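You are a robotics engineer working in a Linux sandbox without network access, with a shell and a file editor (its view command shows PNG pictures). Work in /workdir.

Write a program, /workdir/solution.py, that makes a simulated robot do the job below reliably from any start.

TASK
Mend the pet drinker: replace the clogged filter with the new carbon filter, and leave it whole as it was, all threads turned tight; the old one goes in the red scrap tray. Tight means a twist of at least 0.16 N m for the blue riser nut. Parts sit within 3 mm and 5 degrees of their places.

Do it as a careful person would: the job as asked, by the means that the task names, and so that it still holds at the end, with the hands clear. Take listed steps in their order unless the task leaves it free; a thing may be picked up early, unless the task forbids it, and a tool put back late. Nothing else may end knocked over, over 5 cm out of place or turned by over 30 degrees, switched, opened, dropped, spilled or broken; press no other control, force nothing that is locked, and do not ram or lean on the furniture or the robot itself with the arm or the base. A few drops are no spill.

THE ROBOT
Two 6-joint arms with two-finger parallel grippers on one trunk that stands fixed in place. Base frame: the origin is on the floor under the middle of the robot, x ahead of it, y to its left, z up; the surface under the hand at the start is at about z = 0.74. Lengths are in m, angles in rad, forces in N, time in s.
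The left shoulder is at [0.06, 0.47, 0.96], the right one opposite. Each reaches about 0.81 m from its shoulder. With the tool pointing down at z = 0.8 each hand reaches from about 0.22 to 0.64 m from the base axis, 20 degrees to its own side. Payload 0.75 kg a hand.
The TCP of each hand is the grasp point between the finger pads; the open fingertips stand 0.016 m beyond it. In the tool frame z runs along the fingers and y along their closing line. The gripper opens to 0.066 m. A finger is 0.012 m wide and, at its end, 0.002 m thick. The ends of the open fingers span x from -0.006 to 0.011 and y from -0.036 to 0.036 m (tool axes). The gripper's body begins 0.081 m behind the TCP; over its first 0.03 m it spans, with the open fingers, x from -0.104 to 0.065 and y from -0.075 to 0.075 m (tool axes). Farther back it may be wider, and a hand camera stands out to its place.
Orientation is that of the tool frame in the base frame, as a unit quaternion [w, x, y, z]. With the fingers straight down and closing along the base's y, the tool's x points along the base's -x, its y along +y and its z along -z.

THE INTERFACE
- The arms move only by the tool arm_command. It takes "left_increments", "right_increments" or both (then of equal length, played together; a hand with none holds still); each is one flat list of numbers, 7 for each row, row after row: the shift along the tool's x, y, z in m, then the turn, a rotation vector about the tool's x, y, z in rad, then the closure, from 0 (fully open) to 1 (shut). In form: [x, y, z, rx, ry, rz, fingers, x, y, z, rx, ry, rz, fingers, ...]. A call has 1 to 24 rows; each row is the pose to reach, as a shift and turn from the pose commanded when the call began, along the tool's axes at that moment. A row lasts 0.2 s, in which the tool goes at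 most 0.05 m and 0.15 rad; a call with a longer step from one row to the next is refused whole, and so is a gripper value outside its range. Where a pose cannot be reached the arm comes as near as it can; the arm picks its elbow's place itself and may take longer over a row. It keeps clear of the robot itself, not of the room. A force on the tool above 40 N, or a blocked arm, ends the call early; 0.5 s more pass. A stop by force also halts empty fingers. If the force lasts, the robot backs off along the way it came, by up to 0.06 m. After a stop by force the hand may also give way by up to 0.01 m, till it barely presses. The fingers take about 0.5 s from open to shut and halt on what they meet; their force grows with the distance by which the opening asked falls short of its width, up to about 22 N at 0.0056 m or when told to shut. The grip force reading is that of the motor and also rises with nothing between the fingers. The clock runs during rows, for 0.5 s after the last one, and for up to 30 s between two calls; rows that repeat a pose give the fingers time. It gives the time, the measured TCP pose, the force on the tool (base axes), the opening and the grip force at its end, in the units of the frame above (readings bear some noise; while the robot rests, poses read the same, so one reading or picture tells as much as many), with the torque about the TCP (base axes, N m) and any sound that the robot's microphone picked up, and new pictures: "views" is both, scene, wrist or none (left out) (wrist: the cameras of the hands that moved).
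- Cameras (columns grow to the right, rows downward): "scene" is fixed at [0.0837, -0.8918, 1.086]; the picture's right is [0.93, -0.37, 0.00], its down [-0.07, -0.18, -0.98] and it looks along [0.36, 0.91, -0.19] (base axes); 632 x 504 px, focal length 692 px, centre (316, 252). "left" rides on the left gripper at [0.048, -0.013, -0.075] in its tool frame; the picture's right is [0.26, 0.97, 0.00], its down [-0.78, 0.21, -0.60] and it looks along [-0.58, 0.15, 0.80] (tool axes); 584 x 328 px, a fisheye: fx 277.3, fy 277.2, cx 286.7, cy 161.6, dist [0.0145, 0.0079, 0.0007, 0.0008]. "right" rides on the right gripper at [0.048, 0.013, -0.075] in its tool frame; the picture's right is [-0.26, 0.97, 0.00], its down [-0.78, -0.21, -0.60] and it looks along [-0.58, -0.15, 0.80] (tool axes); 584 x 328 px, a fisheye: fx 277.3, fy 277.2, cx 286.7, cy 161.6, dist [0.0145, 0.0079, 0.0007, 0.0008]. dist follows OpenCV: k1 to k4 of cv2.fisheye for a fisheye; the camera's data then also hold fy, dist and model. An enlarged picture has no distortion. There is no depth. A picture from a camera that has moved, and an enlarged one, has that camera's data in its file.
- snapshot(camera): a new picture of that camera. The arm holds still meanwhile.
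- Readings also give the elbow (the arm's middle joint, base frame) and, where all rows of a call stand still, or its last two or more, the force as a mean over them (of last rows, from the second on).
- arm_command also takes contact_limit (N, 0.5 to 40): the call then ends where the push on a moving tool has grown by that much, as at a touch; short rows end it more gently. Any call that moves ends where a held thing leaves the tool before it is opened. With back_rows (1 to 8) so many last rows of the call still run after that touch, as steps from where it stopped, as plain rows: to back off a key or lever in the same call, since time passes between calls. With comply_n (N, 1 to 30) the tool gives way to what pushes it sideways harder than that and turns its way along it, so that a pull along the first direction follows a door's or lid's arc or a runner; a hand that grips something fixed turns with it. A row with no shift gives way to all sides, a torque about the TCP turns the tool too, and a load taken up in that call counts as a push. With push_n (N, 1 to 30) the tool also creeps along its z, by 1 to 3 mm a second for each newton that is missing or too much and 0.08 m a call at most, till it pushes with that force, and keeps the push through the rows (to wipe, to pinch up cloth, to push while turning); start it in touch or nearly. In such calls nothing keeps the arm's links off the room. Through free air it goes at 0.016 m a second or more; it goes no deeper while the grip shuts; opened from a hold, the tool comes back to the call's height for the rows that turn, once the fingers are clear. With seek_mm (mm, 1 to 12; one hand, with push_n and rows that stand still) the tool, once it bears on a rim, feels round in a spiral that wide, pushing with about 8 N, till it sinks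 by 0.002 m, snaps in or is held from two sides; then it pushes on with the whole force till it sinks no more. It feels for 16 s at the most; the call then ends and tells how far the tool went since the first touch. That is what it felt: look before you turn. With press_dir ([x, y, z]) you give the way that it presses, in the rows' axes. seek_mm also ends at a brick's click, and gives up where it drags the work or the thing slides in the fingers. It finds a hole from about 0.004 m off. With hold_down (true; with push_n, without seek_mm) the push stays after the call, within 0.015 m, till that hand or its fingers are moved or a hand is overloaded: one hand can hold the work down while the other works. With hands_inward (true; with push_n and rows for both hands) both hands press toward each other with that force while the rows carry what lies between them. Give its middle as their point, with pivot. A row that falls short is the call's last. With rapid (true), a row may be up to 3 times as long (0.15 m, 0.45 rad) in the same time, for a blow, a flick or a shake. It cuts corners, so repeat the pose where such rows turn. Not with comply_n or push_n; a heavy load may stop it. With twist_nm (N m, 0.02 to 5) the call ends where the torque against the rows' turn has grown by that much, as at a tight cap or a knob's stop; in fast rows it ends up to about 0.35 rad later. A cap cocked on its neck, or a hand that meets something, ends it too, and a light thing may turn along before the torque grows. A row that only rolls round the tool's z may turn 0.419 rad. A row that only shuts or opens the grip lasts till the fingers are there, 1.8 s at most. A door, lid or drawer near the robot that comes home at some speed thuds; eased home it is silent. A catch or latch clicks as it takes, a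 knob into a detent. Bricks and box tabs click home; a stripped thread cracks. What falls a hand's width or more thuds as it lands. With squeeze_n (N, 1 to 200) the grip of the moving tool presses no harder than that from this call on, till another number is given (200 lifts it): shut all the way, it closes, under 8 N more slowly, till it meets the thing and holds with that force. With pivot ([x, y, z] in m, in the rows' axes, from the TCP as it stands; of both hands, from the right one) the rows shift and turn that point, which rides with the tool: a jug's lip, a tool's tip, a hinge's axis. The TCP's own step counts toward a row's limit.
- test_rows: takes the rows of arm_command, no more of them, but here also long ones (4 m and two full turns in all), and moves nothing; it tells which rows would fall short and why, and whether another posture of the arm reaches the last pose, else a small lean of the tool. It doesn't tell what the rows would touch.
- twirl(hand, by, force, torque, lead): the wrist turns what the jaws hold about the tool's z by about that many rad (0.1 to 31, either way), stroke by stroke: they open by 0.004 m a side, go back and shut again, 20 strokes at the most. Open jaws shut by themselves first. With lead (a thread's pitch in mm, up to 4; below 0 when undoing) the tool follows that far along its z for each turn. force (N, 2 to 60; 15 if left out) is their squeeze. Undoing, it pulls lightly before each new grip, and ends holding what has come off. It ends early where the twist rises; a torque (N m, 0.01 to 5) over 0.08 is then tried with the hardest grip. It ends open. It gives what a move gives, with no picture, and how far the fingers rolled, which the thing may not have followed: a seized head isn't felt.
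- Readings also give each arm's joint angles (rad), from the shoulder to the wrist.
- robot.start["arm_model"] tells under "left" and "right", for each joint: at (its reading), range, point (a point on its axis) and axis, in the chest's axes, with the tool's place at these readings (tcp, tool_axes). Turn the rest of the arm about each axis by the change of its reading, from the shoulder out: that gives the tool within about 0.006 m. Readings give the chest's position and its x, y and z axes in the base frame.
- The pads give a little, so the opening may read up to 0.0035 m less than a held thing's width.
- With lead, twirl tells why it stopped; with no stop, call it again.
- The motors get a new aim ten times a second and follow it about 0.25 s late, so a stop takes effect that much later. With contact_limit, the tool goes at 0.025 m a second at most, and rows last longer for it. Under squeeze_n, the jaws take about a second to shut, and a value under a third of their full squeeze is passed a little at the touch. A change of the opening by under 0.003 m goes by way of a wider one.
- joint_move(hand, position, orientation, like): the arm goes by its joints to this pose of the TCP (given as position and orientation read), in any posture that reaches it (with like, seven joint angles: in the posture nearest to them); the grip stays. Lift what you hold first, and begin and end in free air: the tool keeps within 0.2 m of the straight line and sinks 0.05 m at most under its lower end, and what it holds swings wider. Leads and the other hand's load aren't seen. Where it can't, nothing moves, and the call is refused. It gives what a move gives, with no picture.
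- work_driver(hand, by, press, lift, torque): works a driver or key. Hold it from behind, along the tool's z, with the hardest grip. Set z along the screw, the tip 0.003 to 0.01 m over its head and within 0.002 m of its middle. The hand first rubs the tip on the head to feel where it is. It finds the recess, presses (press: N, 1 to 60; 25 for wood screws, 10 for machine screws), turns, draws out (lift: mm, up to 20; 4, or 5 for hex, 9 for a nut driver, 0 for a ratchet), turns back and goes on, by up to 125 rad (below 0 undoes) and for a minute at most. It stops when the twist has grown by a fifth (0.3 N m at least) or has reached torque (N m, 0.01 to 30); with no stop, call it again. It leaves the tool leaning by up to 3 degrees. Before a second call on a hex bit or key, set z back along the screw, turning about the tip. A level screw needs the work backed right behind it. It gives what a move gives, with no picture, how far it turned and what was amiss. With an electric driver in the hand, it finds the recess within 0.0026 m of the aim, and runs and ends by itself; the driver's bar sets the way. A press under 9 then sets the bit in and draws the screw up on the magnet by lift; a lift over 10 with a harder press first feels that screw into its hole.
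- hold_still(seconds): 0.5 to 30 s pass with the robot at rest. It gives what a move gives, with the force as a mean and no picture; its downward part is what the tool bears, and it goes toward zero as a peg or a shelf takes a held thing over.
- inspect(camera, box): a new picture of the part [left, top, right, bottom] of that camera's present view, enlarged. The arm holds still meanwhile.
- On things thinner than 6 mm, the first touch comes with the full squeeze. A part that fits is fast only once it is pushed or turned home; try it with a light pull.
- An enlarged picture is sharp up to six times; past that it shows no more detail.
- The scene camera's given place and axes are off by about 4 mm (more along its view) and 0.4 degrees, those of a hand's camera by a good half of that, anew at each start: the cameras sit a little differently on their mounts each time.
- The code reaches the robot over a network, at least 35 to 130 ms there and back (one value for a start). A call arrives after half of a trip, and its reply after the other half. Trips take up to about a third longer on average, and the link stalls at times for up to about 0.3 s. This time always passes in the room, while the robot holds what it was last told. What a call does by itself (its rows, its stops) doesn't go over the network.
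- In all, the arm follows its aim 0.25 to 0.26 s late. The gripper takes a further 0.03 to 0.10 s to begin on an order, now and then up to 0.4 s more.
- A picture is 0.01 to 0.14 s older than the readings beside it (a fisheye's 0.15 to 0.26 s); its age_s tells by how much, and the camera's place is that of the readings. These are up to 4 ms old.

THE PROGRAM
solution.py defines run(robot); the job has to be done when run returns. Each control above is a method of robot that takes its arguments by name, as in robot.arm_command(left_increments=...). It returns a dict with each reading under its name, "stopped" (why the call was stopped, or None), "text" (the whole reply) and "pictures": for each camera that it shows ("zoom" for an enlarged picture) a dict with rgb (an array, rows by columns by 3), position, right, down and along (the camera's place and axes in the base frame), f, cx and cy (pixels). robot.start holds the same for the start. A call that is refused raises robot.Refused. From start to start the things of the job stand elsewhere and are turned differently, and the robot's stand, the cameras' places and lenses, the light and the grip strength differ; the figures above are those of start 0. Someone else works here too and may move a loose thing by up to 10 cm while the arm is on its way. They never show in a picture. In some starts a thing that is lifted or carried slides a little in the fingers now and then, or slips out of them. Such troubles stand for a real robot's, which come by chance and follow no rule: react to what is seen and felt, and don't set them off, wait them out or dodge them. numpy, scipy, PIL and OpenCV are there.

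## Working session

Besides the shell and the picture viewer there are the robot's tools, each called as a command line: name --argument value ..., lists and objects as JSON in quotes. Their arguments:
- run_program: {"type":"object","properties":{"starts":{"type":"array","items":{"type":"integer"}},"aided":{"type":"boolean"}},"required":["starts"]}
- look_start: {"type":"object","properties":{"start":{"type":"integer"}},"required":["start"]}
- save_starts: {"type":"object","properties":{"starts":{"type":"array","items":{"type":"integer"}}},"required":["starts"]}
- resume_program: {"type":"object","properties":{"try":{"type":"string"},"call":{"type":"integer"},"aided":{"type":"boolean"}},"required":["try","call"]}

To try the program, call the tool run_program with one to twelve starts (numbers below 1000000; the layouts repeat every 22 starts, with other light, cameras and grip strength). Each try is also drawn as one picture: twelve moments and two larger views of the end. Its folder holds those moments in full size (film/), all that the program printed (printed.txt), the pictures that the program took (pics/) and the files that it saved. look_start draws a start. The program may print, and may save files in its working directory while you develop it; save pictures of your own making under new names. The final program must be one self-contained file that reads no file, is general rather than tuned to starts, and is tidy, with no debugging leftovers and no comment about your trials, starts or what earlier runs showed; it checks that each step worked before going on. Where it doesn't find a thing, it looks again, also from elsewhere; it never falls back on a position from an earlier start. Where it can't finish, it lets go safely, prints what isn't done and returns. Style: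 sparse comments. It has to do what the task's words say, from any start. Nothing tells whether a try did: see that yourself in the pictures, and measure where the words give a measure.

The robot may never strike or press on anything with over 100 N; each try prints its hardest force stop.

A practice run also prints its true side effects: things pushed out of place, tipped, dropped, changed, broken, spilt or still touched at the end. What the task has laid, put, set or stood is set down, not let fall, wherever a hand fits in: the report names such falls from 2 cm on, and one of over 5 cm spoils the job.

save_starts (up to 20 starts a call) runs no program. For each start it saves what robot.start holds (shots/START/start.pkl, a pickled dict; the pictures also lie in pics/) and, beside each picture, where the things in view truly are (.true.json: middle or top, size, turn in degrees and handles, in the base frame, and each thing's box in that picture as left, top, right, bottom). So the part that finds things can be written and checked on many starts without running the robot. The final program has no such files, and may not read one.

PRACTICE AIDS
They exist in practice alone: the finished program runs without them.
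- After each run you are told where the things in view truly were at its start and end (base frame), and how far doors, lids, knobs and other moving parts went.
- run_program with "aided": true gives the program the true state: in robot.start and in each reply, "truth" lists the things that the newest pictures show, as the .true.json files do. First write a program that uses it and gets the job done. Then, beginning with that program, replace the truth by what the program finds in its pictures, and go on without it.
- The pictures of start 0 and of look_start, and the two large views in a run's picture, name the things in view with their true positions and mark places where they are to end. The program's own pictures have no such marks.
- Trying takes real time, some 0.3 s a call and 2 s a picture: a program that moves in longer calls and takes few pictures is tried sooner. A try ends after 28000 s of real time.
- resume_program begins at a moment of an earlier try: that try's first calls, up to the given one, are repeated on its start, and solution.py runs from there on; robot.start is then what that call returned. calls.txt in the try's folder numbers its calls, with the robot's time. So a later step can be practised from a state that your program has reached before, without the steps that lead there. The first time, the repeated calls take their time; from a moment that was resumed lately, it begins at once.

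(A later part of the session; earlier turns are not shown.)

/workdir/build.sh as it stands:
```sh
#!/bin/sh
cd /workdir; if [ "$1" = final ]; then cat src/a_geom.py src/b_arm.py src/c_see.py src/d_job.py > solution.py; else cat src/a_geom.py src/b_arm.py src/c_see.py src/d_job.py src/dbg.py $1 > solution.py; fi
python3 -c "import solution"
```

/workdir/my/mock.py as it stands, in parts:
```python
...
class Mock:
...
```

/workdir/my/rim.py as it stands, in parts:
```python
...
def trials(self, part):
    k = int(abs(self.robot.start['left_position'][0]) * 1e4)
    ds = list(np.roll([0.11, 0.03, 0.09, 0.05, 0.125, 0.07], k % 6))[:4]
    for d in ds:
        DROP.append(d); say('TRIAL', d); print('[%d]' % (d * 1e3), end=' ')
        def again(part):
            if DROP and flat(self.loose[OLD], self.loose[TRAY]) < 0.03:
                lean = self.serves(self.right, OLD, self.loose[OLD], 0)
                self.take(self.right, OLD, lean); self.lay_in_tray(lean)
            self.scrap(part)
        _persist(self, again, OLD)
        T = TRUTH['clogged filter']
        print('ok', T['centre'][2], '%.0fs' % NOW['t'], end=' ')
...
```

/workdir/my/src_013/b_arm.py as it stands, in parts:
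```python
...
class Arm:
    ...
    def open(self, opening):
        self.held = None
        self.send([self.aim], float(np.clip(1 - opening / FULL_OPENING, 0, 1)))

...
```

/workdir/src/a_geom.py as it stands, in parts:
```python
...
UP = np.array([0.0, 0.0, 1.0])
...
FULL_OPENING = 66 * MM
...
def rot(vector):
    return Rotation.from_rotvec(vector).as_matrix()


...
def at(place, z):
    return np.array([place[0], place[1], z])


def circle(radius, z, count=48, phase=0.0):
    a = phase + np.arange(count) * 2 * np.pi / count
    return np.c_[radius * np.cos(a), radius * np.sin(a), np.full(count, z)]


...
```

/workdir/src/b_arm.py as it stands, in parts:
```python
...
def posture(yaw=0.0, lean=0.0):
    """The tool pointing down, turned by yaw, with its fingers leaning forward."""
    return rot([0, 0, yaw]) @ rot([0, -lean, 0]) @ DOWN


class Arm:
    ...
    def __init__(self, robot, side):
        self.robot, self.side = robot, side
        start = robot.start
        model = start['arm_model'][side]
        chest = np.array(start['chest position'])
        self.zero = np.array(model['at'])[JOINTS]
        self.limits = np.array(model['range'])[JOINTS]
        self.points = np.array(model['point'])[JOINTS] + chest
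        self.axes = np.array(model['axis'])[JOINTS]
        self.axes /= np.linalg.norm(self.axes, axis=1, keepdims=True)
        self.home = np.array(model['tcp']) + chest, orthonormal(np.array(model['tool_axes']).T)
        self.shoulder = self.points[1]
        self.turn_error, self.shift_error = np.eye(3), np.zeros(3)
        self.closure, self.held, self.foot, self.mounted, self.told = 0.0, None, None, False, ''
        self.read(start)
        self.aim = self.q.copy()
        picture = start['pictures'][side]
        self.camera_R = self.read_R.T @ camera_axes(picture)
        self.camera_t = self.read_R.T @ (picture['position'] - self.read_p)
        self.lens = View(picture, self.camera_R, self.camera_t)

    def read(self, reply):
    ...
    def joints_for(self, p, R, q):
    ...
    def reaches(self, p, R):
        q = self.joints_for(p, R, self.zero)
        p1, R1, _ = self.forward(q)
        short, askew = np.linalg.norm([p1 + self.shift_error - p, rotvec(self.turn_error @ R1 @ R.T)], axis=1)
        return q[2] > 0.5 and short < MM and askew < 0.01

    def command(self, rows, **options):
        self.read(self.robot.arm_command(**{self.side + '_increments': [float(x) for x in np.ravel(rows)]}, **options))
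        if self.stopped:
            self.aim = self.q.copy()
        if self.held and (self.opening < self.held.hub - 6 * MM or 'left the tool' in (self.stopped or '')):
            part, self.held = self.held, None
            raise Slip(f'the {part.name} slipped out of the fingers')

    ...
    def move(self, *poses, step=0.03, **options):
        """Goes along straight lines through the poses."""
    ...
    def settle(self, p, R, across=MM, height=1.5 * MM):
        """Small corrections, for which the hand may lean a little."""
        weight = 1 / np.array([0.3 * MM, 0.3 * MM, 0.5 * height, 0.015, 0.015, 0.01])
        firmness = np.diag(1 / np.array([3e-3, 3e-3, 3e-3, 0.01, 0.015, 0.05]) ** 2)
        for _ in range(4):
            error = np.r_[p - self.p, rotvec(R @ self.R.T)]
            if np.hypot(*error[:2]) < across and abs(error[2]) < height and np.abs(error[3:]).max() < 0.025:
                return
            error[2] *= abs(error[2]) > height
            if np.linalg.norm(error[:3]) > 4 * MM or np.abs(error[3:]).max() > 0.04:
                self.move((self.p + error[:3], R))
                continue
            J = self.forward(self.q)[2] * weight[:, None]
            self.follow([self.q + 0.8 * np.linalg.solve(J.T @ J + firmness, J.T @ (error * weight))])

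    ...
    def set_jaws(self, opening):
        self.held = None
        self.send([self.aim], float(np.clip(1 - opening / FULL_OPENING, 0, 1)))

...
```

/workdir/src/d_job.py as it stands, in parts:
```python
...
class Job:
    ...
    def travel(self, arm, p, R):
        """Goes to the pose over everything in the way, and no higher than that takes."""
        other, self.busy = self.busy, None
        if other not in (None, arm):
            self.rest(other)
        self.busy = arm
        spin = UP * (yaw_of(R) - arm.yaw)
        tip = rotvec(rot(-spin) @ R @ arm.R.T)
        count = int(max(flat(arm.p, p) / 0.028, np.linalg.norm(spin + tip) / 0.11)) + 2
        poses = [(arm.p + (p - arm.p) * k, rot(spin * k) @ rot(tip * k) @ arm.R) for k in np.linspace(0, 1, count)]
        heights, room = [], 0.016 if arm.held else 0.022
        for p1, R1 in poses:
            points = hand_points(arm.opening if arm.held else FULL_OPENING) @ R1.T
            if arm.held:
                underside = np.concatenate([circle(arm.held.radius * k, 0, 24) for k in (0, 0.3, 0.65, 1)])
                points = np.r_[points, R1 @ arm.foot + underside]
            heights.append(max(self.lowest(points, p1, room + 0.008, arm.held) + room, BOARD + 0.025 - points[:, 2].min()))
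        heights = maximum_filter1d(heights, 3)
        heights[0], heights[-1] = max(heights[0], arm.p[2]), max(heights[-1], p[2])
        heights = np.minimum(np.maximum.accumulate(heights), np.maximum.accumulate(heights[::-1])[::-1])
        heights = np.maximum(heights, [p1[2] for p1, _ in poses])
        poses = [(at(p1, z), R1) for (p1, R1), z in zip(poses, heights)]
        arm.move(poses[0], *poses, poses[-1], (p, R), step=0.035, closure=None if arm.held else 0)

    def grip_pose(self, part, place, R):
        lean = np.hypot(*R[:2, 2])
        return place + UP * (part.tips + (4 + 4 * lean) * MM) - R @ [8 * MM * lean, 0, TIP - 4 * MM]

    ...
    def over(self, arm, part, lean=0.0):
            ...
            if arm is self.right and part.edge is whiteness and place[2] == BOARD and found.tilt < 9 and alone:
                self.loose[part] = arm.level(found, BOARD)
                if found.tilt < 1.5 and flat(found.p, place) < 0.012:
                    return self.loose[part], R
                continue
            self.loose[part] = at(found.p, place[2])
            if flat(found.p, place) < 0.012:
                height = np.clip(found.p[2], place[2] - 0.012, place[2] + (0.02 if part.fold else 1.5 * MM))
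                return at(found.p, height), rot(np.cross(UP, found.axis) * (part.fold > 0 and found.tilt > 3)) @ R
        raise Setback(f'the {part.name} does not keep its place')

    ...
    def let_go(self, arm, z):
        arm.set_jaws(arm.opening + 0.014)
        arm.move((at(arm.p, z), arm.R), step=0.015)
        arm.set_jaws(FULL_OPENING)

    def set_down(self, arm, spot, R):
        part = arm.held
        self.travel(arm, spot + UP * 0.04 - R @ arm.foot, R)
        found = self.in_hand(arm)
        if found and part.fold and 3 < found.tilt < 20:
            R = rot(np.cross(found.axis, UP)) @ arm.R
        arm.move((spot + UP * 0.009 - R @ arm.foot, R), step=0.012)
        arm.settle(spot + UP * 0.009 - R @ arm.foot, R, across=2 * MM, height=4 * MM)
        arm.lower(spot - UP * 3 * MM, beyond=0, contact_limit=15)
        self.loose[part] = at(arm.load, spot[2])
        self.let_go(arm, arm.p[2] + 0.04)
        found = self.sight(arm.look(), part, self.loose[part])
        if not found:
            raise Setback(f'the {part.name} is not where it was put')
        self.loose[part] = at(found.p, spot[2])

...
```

```bash
cd /workdir && awk '/TRIAL 0.125/{f=1} f' runs/038_start66036/trace.txt | awk '/TROUBLE in lay|free_hand/{g=1} g' | head -75 | cut -c1-175
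```

```text
307  509 free_hand
308  510       . r 1 [449.9 -11.2 857.3] j7 0.19 op 30.0 F [3.5, 4.4, -0.1] Tz -0.02
309  512       . r 5 [452.1 -13.2 914. ] j7 0.19 op 30.0 F [-0.3, 0.1, -2.7] Tz 0.01
309  512   locate clogged filter
309  512   search clogged filter [0.449, -0.013, 0.819] 
310  515       . r 12 [375.  -57.9 960. ] j7 0.89 op 66.2 F [2.7, 3.6, -0.5] Tz 0.02
311  515     see clogged filter [449.5 -12.5 749. ] (array([ 0.9, 11.6, 15.9]), array([-2.6, 17.5]), 'yaw -32.0 sup 1.00') ([0.447, 0.001, 0.776], -130.0, 19) 0.7s
311  515     see clogged filter [474.8 204.8 827. ] None ([0.447, 0.001, 0.776], -130.0, 19) 0.0s
311  515     see clogged filter [449.5 -12.5 779. ] (array([  0.7,  11.5, -13.7]), array([-2.4, 17.7]), 'yaw -21.1 sup 1.00') ([0.447, 0.001, 0.776], -130.0, 19) 0.1s
311  515 scrap clogged filter
311  515   over right clogged filter 0.175
312  519       . r 14 [453.2   2.  846.1] j7 -0.04 op 66.2 F [-3.9, -4.2, 0.9] Tz -0.01
313  519     see clogged filter [450.4  -1.  764.9] (array([-2.9,  1.1, -1.2]), array([-2.2, 17.7]), 'yaw -5.2 sup 1.00') ([0.447, 0.001, 0.776], -130.0, 19) 0.1s
313  519   over_tray  0.07
314  522       . r 11 [ 526.  -110.7  856.7] j7 -0.05 op 66.2 F [3.9, 3.2, -0.9] Tz -0.02
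315  522     see tray [ 527.6 -107.6  749. ] (array([ 0.1, -0.1,  0.1]), array([-0.1, -0.1]), 'yaw 42.5 sup 0.86') ([0.527, -0.11, 0.764], -90.0, 0) 0.1s
315  522   over right clogged filter 0.175
316  525       . r 11 [443.4   1.7 849.3] j7 -0.04 op 66.2 F [-2.5, -2.3, 0.0] Tz 0.01
317  525     see clogged filter [447.5   0.2 764.9] (array([-0.1, -0. , -0.9]), array([-2.2, 17.8]), 'yaw -22.6 sup 1.00') ([0.447, 0.001, 0.776], -130.0, 19) 0.2s
317  525   grip right clogged filter [0.447, 0.0, 0.764] 
318  529       . r 17 [449.9   5.9 836. ] j7 0.02 op 45.1 F [-5.1, -5.9, 4.3] Tz 0.09
319  532       . r 10 [442.9   0.7 799.7] j7 0.03 op 45.1 F [-4.6, -7.0, 3.5] Tz 0.04
320  533       . r 2 [446.4   0.5 805.8] j7 0.04 op 45.1 F [-6.3, -8.7, 1.8] Tz 0.0
321  534       . r 2 [444.6  -0.8 795.9] j7 0.03 op 45.4 F [0.7, 1.8, 14.1] Tz -0.04
322  535       . r 2 [446.9   3.9 816.1] j7 0.04 op 44.7 F [-4.6, -6.0, 3.1] Tz 0.05
323  536       . r 2 [442.9   1.4 795.3] j7 0.03 op 45.0 F [3.0, 3.3, 14.8] Tz -0.03
324  537       . r 1 [439.3   1.3 795.6] j7 0.03 op 22.4 F [-4.0, -4.5, 5.4] Tz -0.02
325  538       . r 4 [441.5   4.1 839.7] j7 0.01 op 22.3 F [-10.7, -14.0, 3.2] Tz -0.04
327  540     see clogged filter [450.2   3.6 808.6] None ([0.45, 0.004, 0.821], -131.0, 17) 0.1s
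327  540   lay_in_tray 0.175
328  545       . r 21 [ 513.5 -109.7  807.1] j7 -0.05 op 22.1 F [2.9, 4.4, 6.2] Tz -0.01
329  545     see tray [ 527.8 -107.7  749. ] None ([0.58, -0.213, 0.764], -97.0, 0) 0.1s
329  545     see tray [ 527.8 -107.7  749. ] None ([0.58, -0.213, 0.764], -97.0, 0) 0.1s
329  545   set_down right [0.528, -0.108, 0.753] 
330  547       . r 6 [ 518.2 -119.7  808.5] j7 -0.05 op 21.9 F [0.0, -0.1, 2.7] Tz -0.01
331  547     see clogged filter [ 525.  -117.1  776.6] (array([ 1.9,  3.3, -2.7]), array([-2.,  1.]), 'yaw -26.5 sup 1.00') ([0.526, -0.114, 0.789], -139.0, 2) 0.1s
332  548       . r 3 [ 523.3 -115.9  806.9] j7 -0.06 op 21.9 F [-2.3, -2.2, 17.2] Tz -0.15
333  549       . r 2 [ 523.9 -115.2  806.7] j7 -0.07 op 21.5 F [-1.0, -2.9, 22.3] Tz -0.15
334  550       . r 2 [ 524.3 -114.7  806.7] j7 -0.07 op 21.4 F [-5.7, -7.2, 24.9] Tz -0.09
335  551       . r 2 [ 524.8 -113.7  806.4] j7 -0.07 op 21.4 F [-4.1, -3.7, 30.2] Tz 0.04
336  552       . r 2 [ 525.1 -113.3  806.4] j7 -0.06 op 21.4 F [1.0, -1.0, 30.8] Tz 0.01
337  553    !! stopped in row 4 (right hand): the force on the tool passed its limit at 45 N (the readings are from after the stop); the commanded pose is now the measured one
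337  553       . r 6 [ 525.4 -113.7  807.9] j7 -0.07 op 21.6 F [-2.7, -2.4, 1.8] Tz 0.01
337  553   let_go right 0.84
338  554       . r 1 [ 525.5 -113.4  809.1] j7 -0.07 op 35.8 F [-4.3, -2.7, -0.1] Tz 0.03
339  556       . r 4 [ 525.3 -115.1  839.8] j7 -0.05 op 35.8 F [0.3, 0.1, -2.4] Tz 0.02
340  557       . r 1 [ 526.  -114.5  842.9] j7 -0.05 op 65.6 F [-1.0, -0.5, -0.4] Tz 0.05
341  557     see clogged filter [ 535.6 -106.6  753. ] None ([0.536, -0.111, 0.78], -142.0, 23) 0.2s
341  557   TROUBLE in set_down the clogged filter is not where it was put
341  557   TROUBLE in lay_in_tray the clogged filter is not where it was put
341  557 TROUBLE in scrap the clogged filter is not where it was put
341  557 free_hand
342  558       . r 1 [ 526.1 -114.3  843.4] j7 -0.05 op 65.6 F [-0.6, -0.1, -1.2] Tz 0.04
343  560       . r 6 [ 524.9 -114.9  899.7] j7 -0.04 op 65.6 F [0.1, -0.1, -1.5] Tz 0.03
343  560 scrap clogged filter
343  560   over_tray  0.07
344  562       . r 7 [ 530.  -107.   866.5] j7 -0.04 op 65.6 F [-5.9, -3.9, -0.4] Tz -0.05
345  562     see tray [ 527.8 -107.7  749. ] None ([0.584, -0.214, 0.764], -97.0, 0) 0.1s
345  562   search tray [0.528, -0.108, 0.749]
346  565       . r 12 [ 457.3 -135.6  957.6] j7 0.66 op 65.6 F [4.6, 4.6, -0.6] Tz 0.07
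347  565     see tray [ 527.8 -107.7  749. ] (array([  57. , -103.8,    0.2]), array([-0., -0.]), 'yaw 36.3 sup 0.80') ([0.584, -0.214, 0.764], -97.0, 0) 0.2s
348  568       . r 12 [ 586.  -211.7  864.9] j7 -0.26 op 65.6 F [-2.3, -1.9, 0.2] Tz -0.03
349  568     see tray [ 584.8 -211.5  749. ] (array([ 2. , -0.7, -0.4]), array([-0. , -0.2]), 'yaw 35.7 sup 0.85') ([0.584, -0.214, 0.764], -97.0, 0) 0.1s
349  568     see clogged filter [ 586.8 -212.2  753. ] None ([0.536, -0.111, 0.78], -142.0, 23) 0.1s
349  568   over right clogged filter 0.175
350  572       . r 12 [ 531.6 -104.9  831.1] j7 -0.81 op 65.6 F [-3.4, -2.4, -0.1] Tz -0.02
351  572     see clogged filter [ 535.6 -106.6  753. ] (array([-0.7, -2.1,  1.6]), array([-1.9, 16.1]), 'yaw -24.3 sup 0.63') ([0.536, -0.111, 0.78], -142.0, 23) 0.9s
351  572   over_tray  0.07
352  576       . r 12 [ 585.7 -215.3  856.4] j7 -0.27 op 65.6 F [1.2, -0.1, -2.5] Tz 0.05
353  576     see tray [ 586.8 -212.2  749. ] (array([-0. , -0.5, -0.5]), array([-0.1, -0.2]), 'yaw 35.7 sup 0.86') ([0.584, -0.214, 0.764], -97.0, 0) 0.1s
353  576   over right clogged filter 0.175
354  579       . r 12 [ 534.5 -106.5  834.6] j7 -0.81 op 65.6 F [-6.2, -4.2, -0.1] Tz -0.04
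355  579     see clogged filter [ 534.9 -108.7  753. ] None ([0.536, -0.111, 0.78], -142.0, 23) 1.0s
355  579     see clogged filter [ 534.9 -108.7  753. ] None ([0.536, -0.111, 0.78], -142.0, 23) 0.7s
356  582       . r 4 [ 535.8 -109.1  880.6] j7 -0.79 op 65.6 F [-0.1, 1.5, -1.2] Tz 0.03
```

```bash
cd /workdir && cat > /tmp/j.py <<'E'
src=open('/workdir/my/mock.py').read().split("for n in ([int(x)")[0]
exec(src)
M=Mock(14); a=M.k['right']
p=np.array([.443,0,.795]); out=np.arctan2(*(p-a.shoulder)[1::-1])
for k in 0,.4,.7,1:
    ax=np.r_[np.radians([-2.2,17.8]),0]
    R=rot(np.cross(UP,ax)*k)@posture(out,.175); print(k,a.joints_for(p,R,a.zero),a.reaches(p,R))
print(a.limits.T)
E
python3 /tmp/j.py; for s in 66031 66035; do grep -B14 -m1 "did not close" runs/038_start$s/trace.txt | cut -c1-170; done
```

```text
0 [ 0.887  0.989  0.864  0.     1.114 -0.001] True
0.4 [ 0.917  1.09   0.658 -0.095  1.309  0.042] True
0.7 [ 0.939  1.192  0.458 -0.159  1.468  0.051] False
1 [ 0.959  1.192  0.465 -0.221  1.479  0.064] False
[[-3.054 -1.815  0.035 -3.054 -1.833 -3.054]
 [ 3.054  1.222  3.107  3.054  2.199  3.054]]
333  565   over_tray  0.07
334  568       . r 11 [ 571.  -111.2  846.8] j7 -0.01 op 66.1 F [6.0, 4.9, -0.9] Tz -0.01
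335  568     see tray [ 575.5 -109.   749. ] (array([0. , 0.2, 4.4]), array([-0.1, -0.1]), 'yaw -46.1 sup 0.85') ([0.575, -0.108, 0.764], -90.0, 0) 0.3s
335  568   over right clogged filter 0.297
336  571       . r 11 [504.9  -5.1 842.7] j7 -0.01 op 66.1 F [-5.3, -6.0, 0.2] Tz 0.0
337  571     see clogged filter [503.4  -6.3 768.2] (array([-0.2,  0. , -0. ]), array([-1.2, 18.9]), 'yaw -17.1 sup 1.00') ([0.502, -0.003, 0.778], -138.0, 20) 0.1s
337  571   grip right clogged filter [0.503, -0.006, 0.768] 
338  575       . r 13 [499.   -8.8 801.8] j7 0.05 op 45.0 F [-1.1, -1.2, 1.3] Tz 0.0
339  576       . r 4 [498.   -8.2 797.2] j7 0.06 op 45.0 F [4.0, 5.4, -1.9] Tz 0.02
340  577       . r 2 [496.6 -10.4 796.3] j7 0.06 op 45.0 F [0.3, -0.2, -1.1] Tz -0.01
341  578       . r 2 [499.2  -7.1 799.5] j7 0.06 op 45.0 F [-0.8, -0.3, -0.3] Tz 0.03
342  579       . r 3 [497.2  -8.9 795. ] j7 0.07 op 45.4 F [4.8, 6.4, 3.0] Tz -0.04
343  580       . r 2 [496.8  -8.5 795.3] j7 0.07 op 45.0 F [3.3, 5.8, -0.1] Tz 0.0
344  582       . r 1 [496.   -8.  795.1] j7 0.06 op 22.0 F [2.6, 3.6, 0.2] Tz -0.03
344  582   TROUBLE in grip the fingers did not close on the clogged filter
356  636   over_tray  0.07
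357  639       . r 11 [ 575.8 -163.   852.7] j7 -0.02 op 66.1 F [7.5, 3.2, -0.1] Tz 0.01
358  639     see tray [ 576.1 -160.7  749. ] (array([-1.3, -0.9, -1.2]), array([ 0. , -0.1]), 'yaw 43.5 sup 0.82') ([0.574, -0.159, 0.764], -89.0, 0) 0.3s
358  639   over right clogged filter 0.175
359  642       . r 11 [521.  -55.5 841.3] j7 -0.01 op 66.1 F [-6.4, -5.8, 0.2] Tz 0.02
360  642     see clogged filter [521.4 -55.8 762.9] (array([-0.1, -0.4,  0.8]), array([-0. , 18.8]), 'yaw 18.9 sup 1.00') ([0.519, -0.05, 0.777], -156.0, 19) 0.1s
360  642   grip right clogged filter [0.521, -0.056, 0.764] 
361  646       . r 13 [516.1 -54.9 808.3] j7 0.05 op 45.2 F [0.9, 0.7, 1.5] Tz 0.03
362  647       . r 4 [513.5 -58.9 796.3] j7 0.05 op 45.0 F [-4.6, -2.9, 3.9] Tz 0.02
363  649       . r 3 [516.7 -55.7 795.5] j7 0.05 op 45.1 F [1.2, 3.1, 4.2] Tz 0.02
364  650       . r 3 [516.7 -57.6 801.6] j7 0.06 op 45.1 F [-2.8, -3.6, -0.3] Tz 0.03
365  651       . r 3 [516.6 -58.  795.7] j7 0.05 op 45.1 F [5.4, 6.1, 1.2] Tz -0.11
366  652       . r 3 [518.  -57.1 804. ] j7 0.05 op 45.1 F [-4.3, -4.6, -1.4] Tz -0.04
367  654       . r 1 [518.4 -56.6 803.4] j7 0.05 op 0.0 F [2.3, 3.0, -1.1] Tz -0.06
367  654   TROUBLE in grip the fingers did not close on the clogged filter
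```

```bash
cd /workdir && python3 - <<'E'
p='src/d_job.py'; s=open(p).read()
def sub(a,b):
    global s
    assert s.count(a)==1,(s.count(a),a)
    s=s.replace(a,b)
sub("""                return at(found.p, height), rot(np.cross(UP, found.axis) * (part.fold > 0 and found.tilt > 3)) @ R
""","""                axis = found.axis if part.fold and found.tilt > 3 else UP
                place, arm.droop = at(found.p, height) + (axis - UP) * part.height, part.radius * np.hypot(*axis[:2])
                return place, arm.tipped(self.grip_pose(part, place, R), R, np.cross(UP, axis))
""")
sub("""            R = rot(np.cross(found.axis, UP)) @ arm.R
        arm.move((spot""","""            R = arm.tipped(spot - R @ arm.foot, arm.R, np.cross(found.axis, UP))
        arm.move((spot""")
sub("circle(arm.held.radius * k, 0, 24)","circle(arm.held.radius * k, -arm.droop * k, 24)")
sub("""        arm.set_jaws(FULL_OPENING)

""","""        arm.set_jaws(FULL_OPENING)
        arm.droop = 0.0

""")
open(p,'w').write(s)
p='src/b_arm.py'; s=open(p).read()
sub("""        self.closure, self.held, self.foot, self.mounted, self.told = 0.0, None, None, False, ''
""","""        self.held, self.foot, self.droop = None, None, 0.0
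        self.closure, self.mounted, self.told = 0.0, False, ''
""")
sub("""    def command(self, rows""","""    def tipped(self, p, R, turn):
        \"\"\"The orientation R with as much of the turn as the arm can manage at p.\"\"\"
        return next((R1 for R1 in rot(np.outer([1, 0.7, 0.4], turn)) @ R if self.reaches(p, R1)), R)

    def command(self, rows""")
sub("""            if np.hypot(*error[:2]) < across and abs(error[2]) < height and np.abs(error[3:]).max() < 0.025:
""","""            if self.push > 15 or np.hypot(*error[:2]) < across and abs(error[2]) < height and np.abs(error[3:]).max() < 0.025:
""")
open(p,'w').write(s)
E
# how often does a normal short correction read more than 12 N upward?
for r in 024 027; do for d in runs/${r}_*; do [ -f $d/trace.txt ] && awk '/^ *[0-9]+ +[0-9]+   [a-z]/{tag=$3} /      \. /{ if (match($0,/F \[[^]]*\]/)) {split(substr($0,RSTART+3,RLENGTH-4),f,", "); if (f[3]>12) print tag, int(f[3]/3)*3}}' $d/trace.txt; done; done | sort | uniq -c
```

```text
      1 let_go 12
     16 press_cap 12
      2 press_cap 15
     15 set_down 12
      3 set_down 15
      3 work_in 12
```

```bash
cd /workdir && sed -i 's/\[0.11, 0.03, 0.09, 0.05, 0.125, 0.07\], k % 6))\[:4\]/[0.11, 0.035, 0.1, 0.132, 0.12, 0.048], k % 6))/' my/rim.py && ./build.sh my/rim.py
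```

```text
(no output)
```

run_program --starts '[66042,66036,66031,66035,66028]' --aided true

```text
start 66042: the program ran to its end; ended at 789 s after 493 calls; force stops 0; side effects: none; picture: runs/039_start66042/film.png
truly, at the start (base frame, m): carbon filter middle [0.3, -0.049, 0.76], turned 85.0 degrees; steel hair sieve middle [0.43, 0.052, 0.832], turned -90.0 degrees; white drinking dish middle [0.43, 0.052, 0.851], turned -90.0 degrees; green leaf spout middle [0.43, 0.052, 0.88], turned -90.0 degrees; blue riser nut middle [0.43, 0.052, 0.866], turned -90.0 degrees; orange spout cap middle [0.43, 0.052, 0.896], turned -90.0 degrees; drinker scrap top [0.475, -0.258, 0.753], turned -90.0 degrees; pet drinker tank middle [0.43, 0.052, 0.822], turned -90.0 degrees; red scrap tray middle [0.475, -0.258, 0.764], turned -90.0 degrees; grey drinker board middle [0.4, 0.052, 0.744], turned -90.0 degrees; pet drinker leaflet middle [0.69, 0.052, 0.873], turned -90.0 degrees
truly, at the end (base frame, m): carbon filter middle [0.427, 0.054, 0.818], turned 91.0 degrees; steel hair sieve middle [0.302, 0.249, 0.76], turned -90.0 degrees; white drinking dish middle [0.474, 0.262, 0.757], turned -90.0 degrees; green leaf spout middle [0.392, 0.398, 0.756], turned -89.0 degrees; orange spout cap middle [0.321, 0.381, 0.757], turned -88.0 degrees; clogged filter middle [0.474, -0.256, 0.764], turned -102.0 degrees; drinker scrap top [0.476, -0.259, 0.753], turned -90.0 degrees; red scrap tray middle [0.476, -0.259, 0.764], turned -90.0 degrees; pet drinker tank middle [0.427, 0.055, 0.822], turned -91.0 degrees
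[120] test: trying again
ok 0.764 496s [48] test: trying again
ok 0.764 545s [110] test: trying again
ok 0.764 597s [35] test: trying again
ok 0.764 652s [100] test: trying again
ok 0.764 712s [132] the clogged filter slipped out of the fingers: trying again
test: trying again
ok 0.764 785s The drinker is mended.

start 66036: the program ran to its end; ended at 690 s after 424 calls; force stops 0; side effects: none; picture: runs/039_start66036/film.png
truly, at the start (base frame, m): carbon filter middle [0.365, -0.045, 0.76], turned -118.0 degrees; steel hair sieve middle [0.48, 0.202, 0.832], turned -90.0 degrees; white drinking dish middle [0.48, 0.202, 0.851], turned -90.0 degrees; green leaf spout middle [0.48, 0.202, 0.88], turned -90.0 degrees; orange spout cap middle [0.48, 0.202, 0.896], turned -90.0 degrees; clogged filter middle [0.48, 0.202, 0.818], turned -90.0 degrees; drinker scrap top [0.525, -0.108, 0.753], turned -90.0 degrees; red scrap tray middle [0.525, -0.108, 0.764], turned -90.0 degrees; pet drinker tank middle [0.48, 0.202, 0.822], turned -90.0 degrees; grey drinker board middle [0.45, 0.202, 0.744], turned -90.0 degrees; pet drinker leaflet middle [0.74, 0.202, 0.873], turned -90.0 degrees
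truly, at the end (base frame, m): carbon filter middle [0.476, 0.205, 0.818], turned -147.0 degrees; steel hair sieve middle [0.349, 0.398, 0.76], turned -85.0 degrees; white drinking dish middle [0.52, 0.41, 0.757], turned -85.0 degrees; green leaf spout middle [0.439, 0.544, 0.756], turned -91.0 degrees; blue riser nut middle [0.519, 0.544, 0.755], turned 34.0 degrees; orange spout cap middle [0.367, 0.528, 0.757], turned -91.0 degrees; clogged filter middle [0.515, -0.102, 0.764], turned 176.0 degrees; drinker scrap top [0.525, -0.11, 0.753], turned -89.0 degrees; pet drinker tank middle [0.475, 0.205, 0.822], turned -85.0 degrees; grey drinker board middle [0.45, 0.202, 0.744], turned -90.0 degrees; red scrap tray middle [0.525, -0.11, 0.764], turned -89.0 degrees; pet drinker leaflet middle [0.74, 0.202, 0.873], turned -90.0 degrees
[100] the clogged filter has to be reached in another way: trying again
test: trying again
ok 0.764 443s [132] test: trying again
ok 0.764 501s [120] test: trying again
ok 0.764 566s [48] test: trying again
ok 0.764 590s [110] test: trying again
ok 0.764 656s [35] test: trying again
ok 0.764 681s The drinker is mended.

start 66031: the program ran to its end; ended at 839 s after 510 calls; force stops 0; side effects: none; picture: runs/039_start66031/film.png
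truly, at the start (base frame, m): carbon filter middle [0.385, -0.04, 0.76], turned 17.0 degrees; steel hair sieve middle [0.53, 0.202, 0.832], turned -90.0 degrees; white drinking dish middle [0.53, 0.202, 0.851], turned -90.0 degrees; green leaf spout middle [0.53, 0.202, 0.88], turned -90.0 degrees; orange spout cap middle [0.53, 0.202, 0.896], turned -90.0 degrees; clogged filter middle [0.53, 0.202, 0.818], turned -90.0 degrees; drinker scrap top [0.575, -0.108, 0.753], turned -90.0 degrees; pet drinker tank middle [0.53, 0.202, 0.822], turned -90.0 degrees; grey drinker board middle [0.5, 0.202, 0.744], turned -90.0 degrees; red scrap tray middle [0.575, -0.108, 0.764], turned -90.0 degrees
truly, at the end (base frame, m): carbon filter middle [0.527, 0.205, 0.818], turned 26.0 degrees; steel hair sieve middle [0.402, 0.399, 0.76], turned -87.0 degrees; white drinking dish middle [0.571, 0.412, 0.757], turned -92.0 degrees; green leaf spout middle [0.492, 0.546, 0.756], turned -95.0 degrees; blue riser nut middle [0.574, 0.546, 0.755], turned 35.0 degrees; orange spout cap middle [0.42, 0.53, 0.757], turned -89.0 degrees; clogged filter middle [0.572, -0.12, 0.764], turned 131.0 degrees; drinker scrap top [0.574, -0.124, 0.753], turned -85.0 degrees; pet drinker tank middle [0.527, 0.204, 0.822], turned -88.0 degrees; grey drinker board middle [0.5, 0.202, 0.744], turned -90.0 degrees; red scrap tray middle [0.574, -0.124, 0.764], turned -85.0 degrees
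the new filter slipped out of the fingers: trying again
[120] test: trying again
ok 0.764 510s [48] the clogged filter slipped out of the fingers: trying again
test: trying again
ok 0.764 581s [110] test: trying again
ok 0.764 654s [35] test: trying again
ok 0.764 687s [100] test: trying again
ok 0.764 758s [132] test: trying again
ok 0.764 830s The drinker is mended.

start 66035: the program ran to its end; ended at 812 s after 489 calls; force stops 0; side effects: none; picture: runs/039_start66035/film.png
truly, at the start (base frame, m): carbon filter middle [0.384, 0.005, 0.76], turned -95.0 degrees; white drinking dish middle [0.53, 0.152, 0.851], turned -90.0 degrees; green leaf spout middle [0.53, 0.152, 0.88], turned -90.0 degrees; orange spout cap middle [0.53, 0.152, 0.896], turned -90.0 degrees; drinker scrap top [0.575, -0.158, 0.753], turned -90.0 degrees; red scrap tray middle [0.575, -0.158, 0.764], turned -90.0 degrees; pet drinker tank middle [0.53, 0.152, 0.822], turned -90.0 degrees; grey drinker board middle [0.5, 0.152, 0.744], turned -90.0 degrees
truly, at the end (base frame, m): carbon filter middle [0.526, 0.154, 0.818], turned -91.0 degrees; steel hair sieve middle [0.404, 0.351, 0.76], turned -88.0 degrees; white drinking dish middle [0.572, 0.363, 0.757], turned -88.0 degrees; green leaf spout middle [0.493, 0.5, 0.756], turned -88.0 degrees; blue riser nut middle [0.574, 0.5, 0.755], turned 31.0 degrees; orange spout cap middle [0.419, 0.482, 0.757], turned -88.0 degrees; clogged filter middle [0.572, -0.16, 0.764], turned -173.0 degrees; drinker scrap top [0.572, -0.162, 0.753], turned -89.0 degrees; pet drinker tank middle [0.525, 0.154, 0.822], turned -89.0 degrees; grey drinker board middle [0.5, 0.152, 0.744], turned -90.0 degrees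; red scrap tray middle [0.572, -0.162, 0.764], turned -89.0 degrees
[48] test: trying again
ok 0.764 515s [110] test: trying again
ok 0.764 578s [35] test: trying again
ok 0.764 601s [100] test: trying again
ok 0.764 656s [132] test: trying again
the fingers did not close on the clogged filter: trying again
ok 0.764 743s [120] test: trying again
ok 0.764 805s The drinker is mended.

start 66028: the program ran to its end; ended at 714 s after 448 calls; force stops 0; side effects: none; picture: runs/039_start66028/film.png
truly, at the start (base frame, m): carbon filter middle [0.275, -0.083, 0.76], turned -14.0 degrees; steel hair sieve middle [0.43, 0.152, 0.832], turned -90.0 degrees; white drinking dish middle [0.43, 0.152, 0.851], turned -90.0 degrees; green leaf spout middle [0.43, 0.152, 0.88], turned -90.0 degrees; blue riser nut middle [0.43, 0.152, 0.866], turned -90.0 degrees; orange spout cap middle [0.43, 0.152, 0.896], turned -90.0 degrees; drinker scrap top [0.475, -0.158, 0.753], turned -90.0 degrees; pet drinker tank middle [0.43, 0.152, 0.822], turned -90.0 degrees; grey drinker board middle [0.4, 0.152, 0.744], turned -90.0 degrees; red scrap tray middle [0.475, -0.158, 0.764], turned -90.0 degrees; pet drinker leaflet middle [0.69, 0.152, 0.873], turned -90.0 degrees
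truly, at the end (base frame, m): carbon filter middle [0.425, 0.157, 0.818], turned 30.0 degrees; steel hair sieve middle [0.302, 0.347, 0.76], turned -84.0 degrees; white drinking dish middle [0.47, 0.36, 0.757], turned -84.0 degrees; green leaf spout middle [0.388, 0.495, 0.756], turned -90.0 degrees; blue riser nut middle [0.474, 0.496, 0.755], turned 35.0 degrees; orange spout cap middle [0.319, 0.479, 0.757], turned -92.0 degrees; clogged filter middle [0.474, -0.155, 0.764], turned -78.0 degrees; drinker scrap top [0.475, -0.158, 0.753], turned -90.0 degrees; pet drinker tank middle [0.425, 0.157, 0.822], turned -84.0 degrees; red scrap tray middle [0.475, -0.158, 0.764], turned -90.0 degrees; grey drinker board middle [0.4, 0.152, 0.744], turned -90.0 degrees; pet drinker leaflet middle [0.69, 0.152, 0.873], turned -90.0 degrees
[48] test: trying again
ok 0.764 459s [110] test: trying again
ok 0.764 515s [35] test: trying again
ok 0.764 540s [100] test: trying again
ok 0.764 599s [132] test: trying again
ok 0.764 655s [120] test: trying again
ok 0.764 708s The drinker is mended.
```

```bash
cd /workdir && export OMP_NUM_THREADS=1; (python3 my/mc.py 22 55 > /tmp/c1.txt 2>&1 & python3 my/mc.py 132 165 > /tmp/c2.txt 2>&1; wait); cat /tmp/c1.txt /tmp/c2.txt | grep -c OK; cat /tmp/c1.txt /tmp/c2.txt | grep -vE "OK .* \[\] [0-9]+ t" | cut -c1-330; ./build.sh final; cp solution.py my/final_040.py; rm -rf my/src_040; cp -r src my/src_040; python3 -m pyflakes solution.py 2>&1 | head; awk 'length>130' solution.py | wc -l; wc -l solution.py; grep -nE "open\(|pickle|truth" solution.py
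```

```text
65
29 7 FAIL fit cap: Not finished, as the cap cannot be reached or passed on.  ['slip leaf [ 44. 120.]', 'drift [ -5. -11.]', 'slip sieve [-153.  110.]', 'slip cap [78. 46.]'] [] 3 t850 cpu5
150 18 OK ['drift [-9. -9.]', 'move new filter [ -92. -138.]'] ['new filter hits tank in fit new filter'] 0 t774 cpu4
python3.13: No module named pyflakes
2
1296 solution.py
```

```bash
cd /workdir && export OMP_NUM_THREADS=1; sed 's#/workdir/my/mock.py#/tmp/mock_old.py#' my/mc.py > /tmp/mc_old.py; python3 /tmp/mc_old.py 150 151; V=1 python3 my/mc.py 150 | cut -c1-400; awk 'length>130' solution.py
```

```text
150 18 OK ['drift [  5. -11.]'] ['new filter hits tank in fit new filter'] 0 t686 cpu4
150 18 OK ['drift [-9. -9.]', 'move new filter [ -92. -138.]'] ['new filter hits tank in fit new filter'] 0 t774 cpu5
The drinker is mended.
['cap[-111, 329] 70', 'leaf[-39, 346] 101', 'nut[50, 355] 216', 'dish[49, 219] 243', 'siev[-119, 206] 272', 'clog[-137, -72] 302', 'clog[50, -311] 356', 'new [0, 0] 432', 'siev[0, 0] 474', 'dish[0, 0] 510', 'nut[0, 0] 676', 'leaf[0, 0] 716', 'cap[0, 0] 758', 'clog[50, -311] 769']
{'cap': [-9.0, -9.0], 'leaf': [-9.0, -9.0], 'nut': [-9.0, -9.0], 'dish': [-9.0, -9.0], 'sieve': [-9.0, -9.0], 'clogged filter': [41.0, -320.0], 'tank': [-9.0, -9.0], 'new filter': [-9.0, -9.0], 'tray': [41.0, -320.0]} [0.43  0.156]
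CAP = Part('cap', 11, 17, 0.888, hub=21, tips=3, upright=200, colour=ORANGE, profile=[(11, 0), (11, 12.5), (9.8, 14.3), (5, 16.3)])
        gaps = np.min([np.linalg.norm(grid - middle[:2], axis=1) - radius for middle, _, radius, _ in self.obstacles(part)], axis=0)
```

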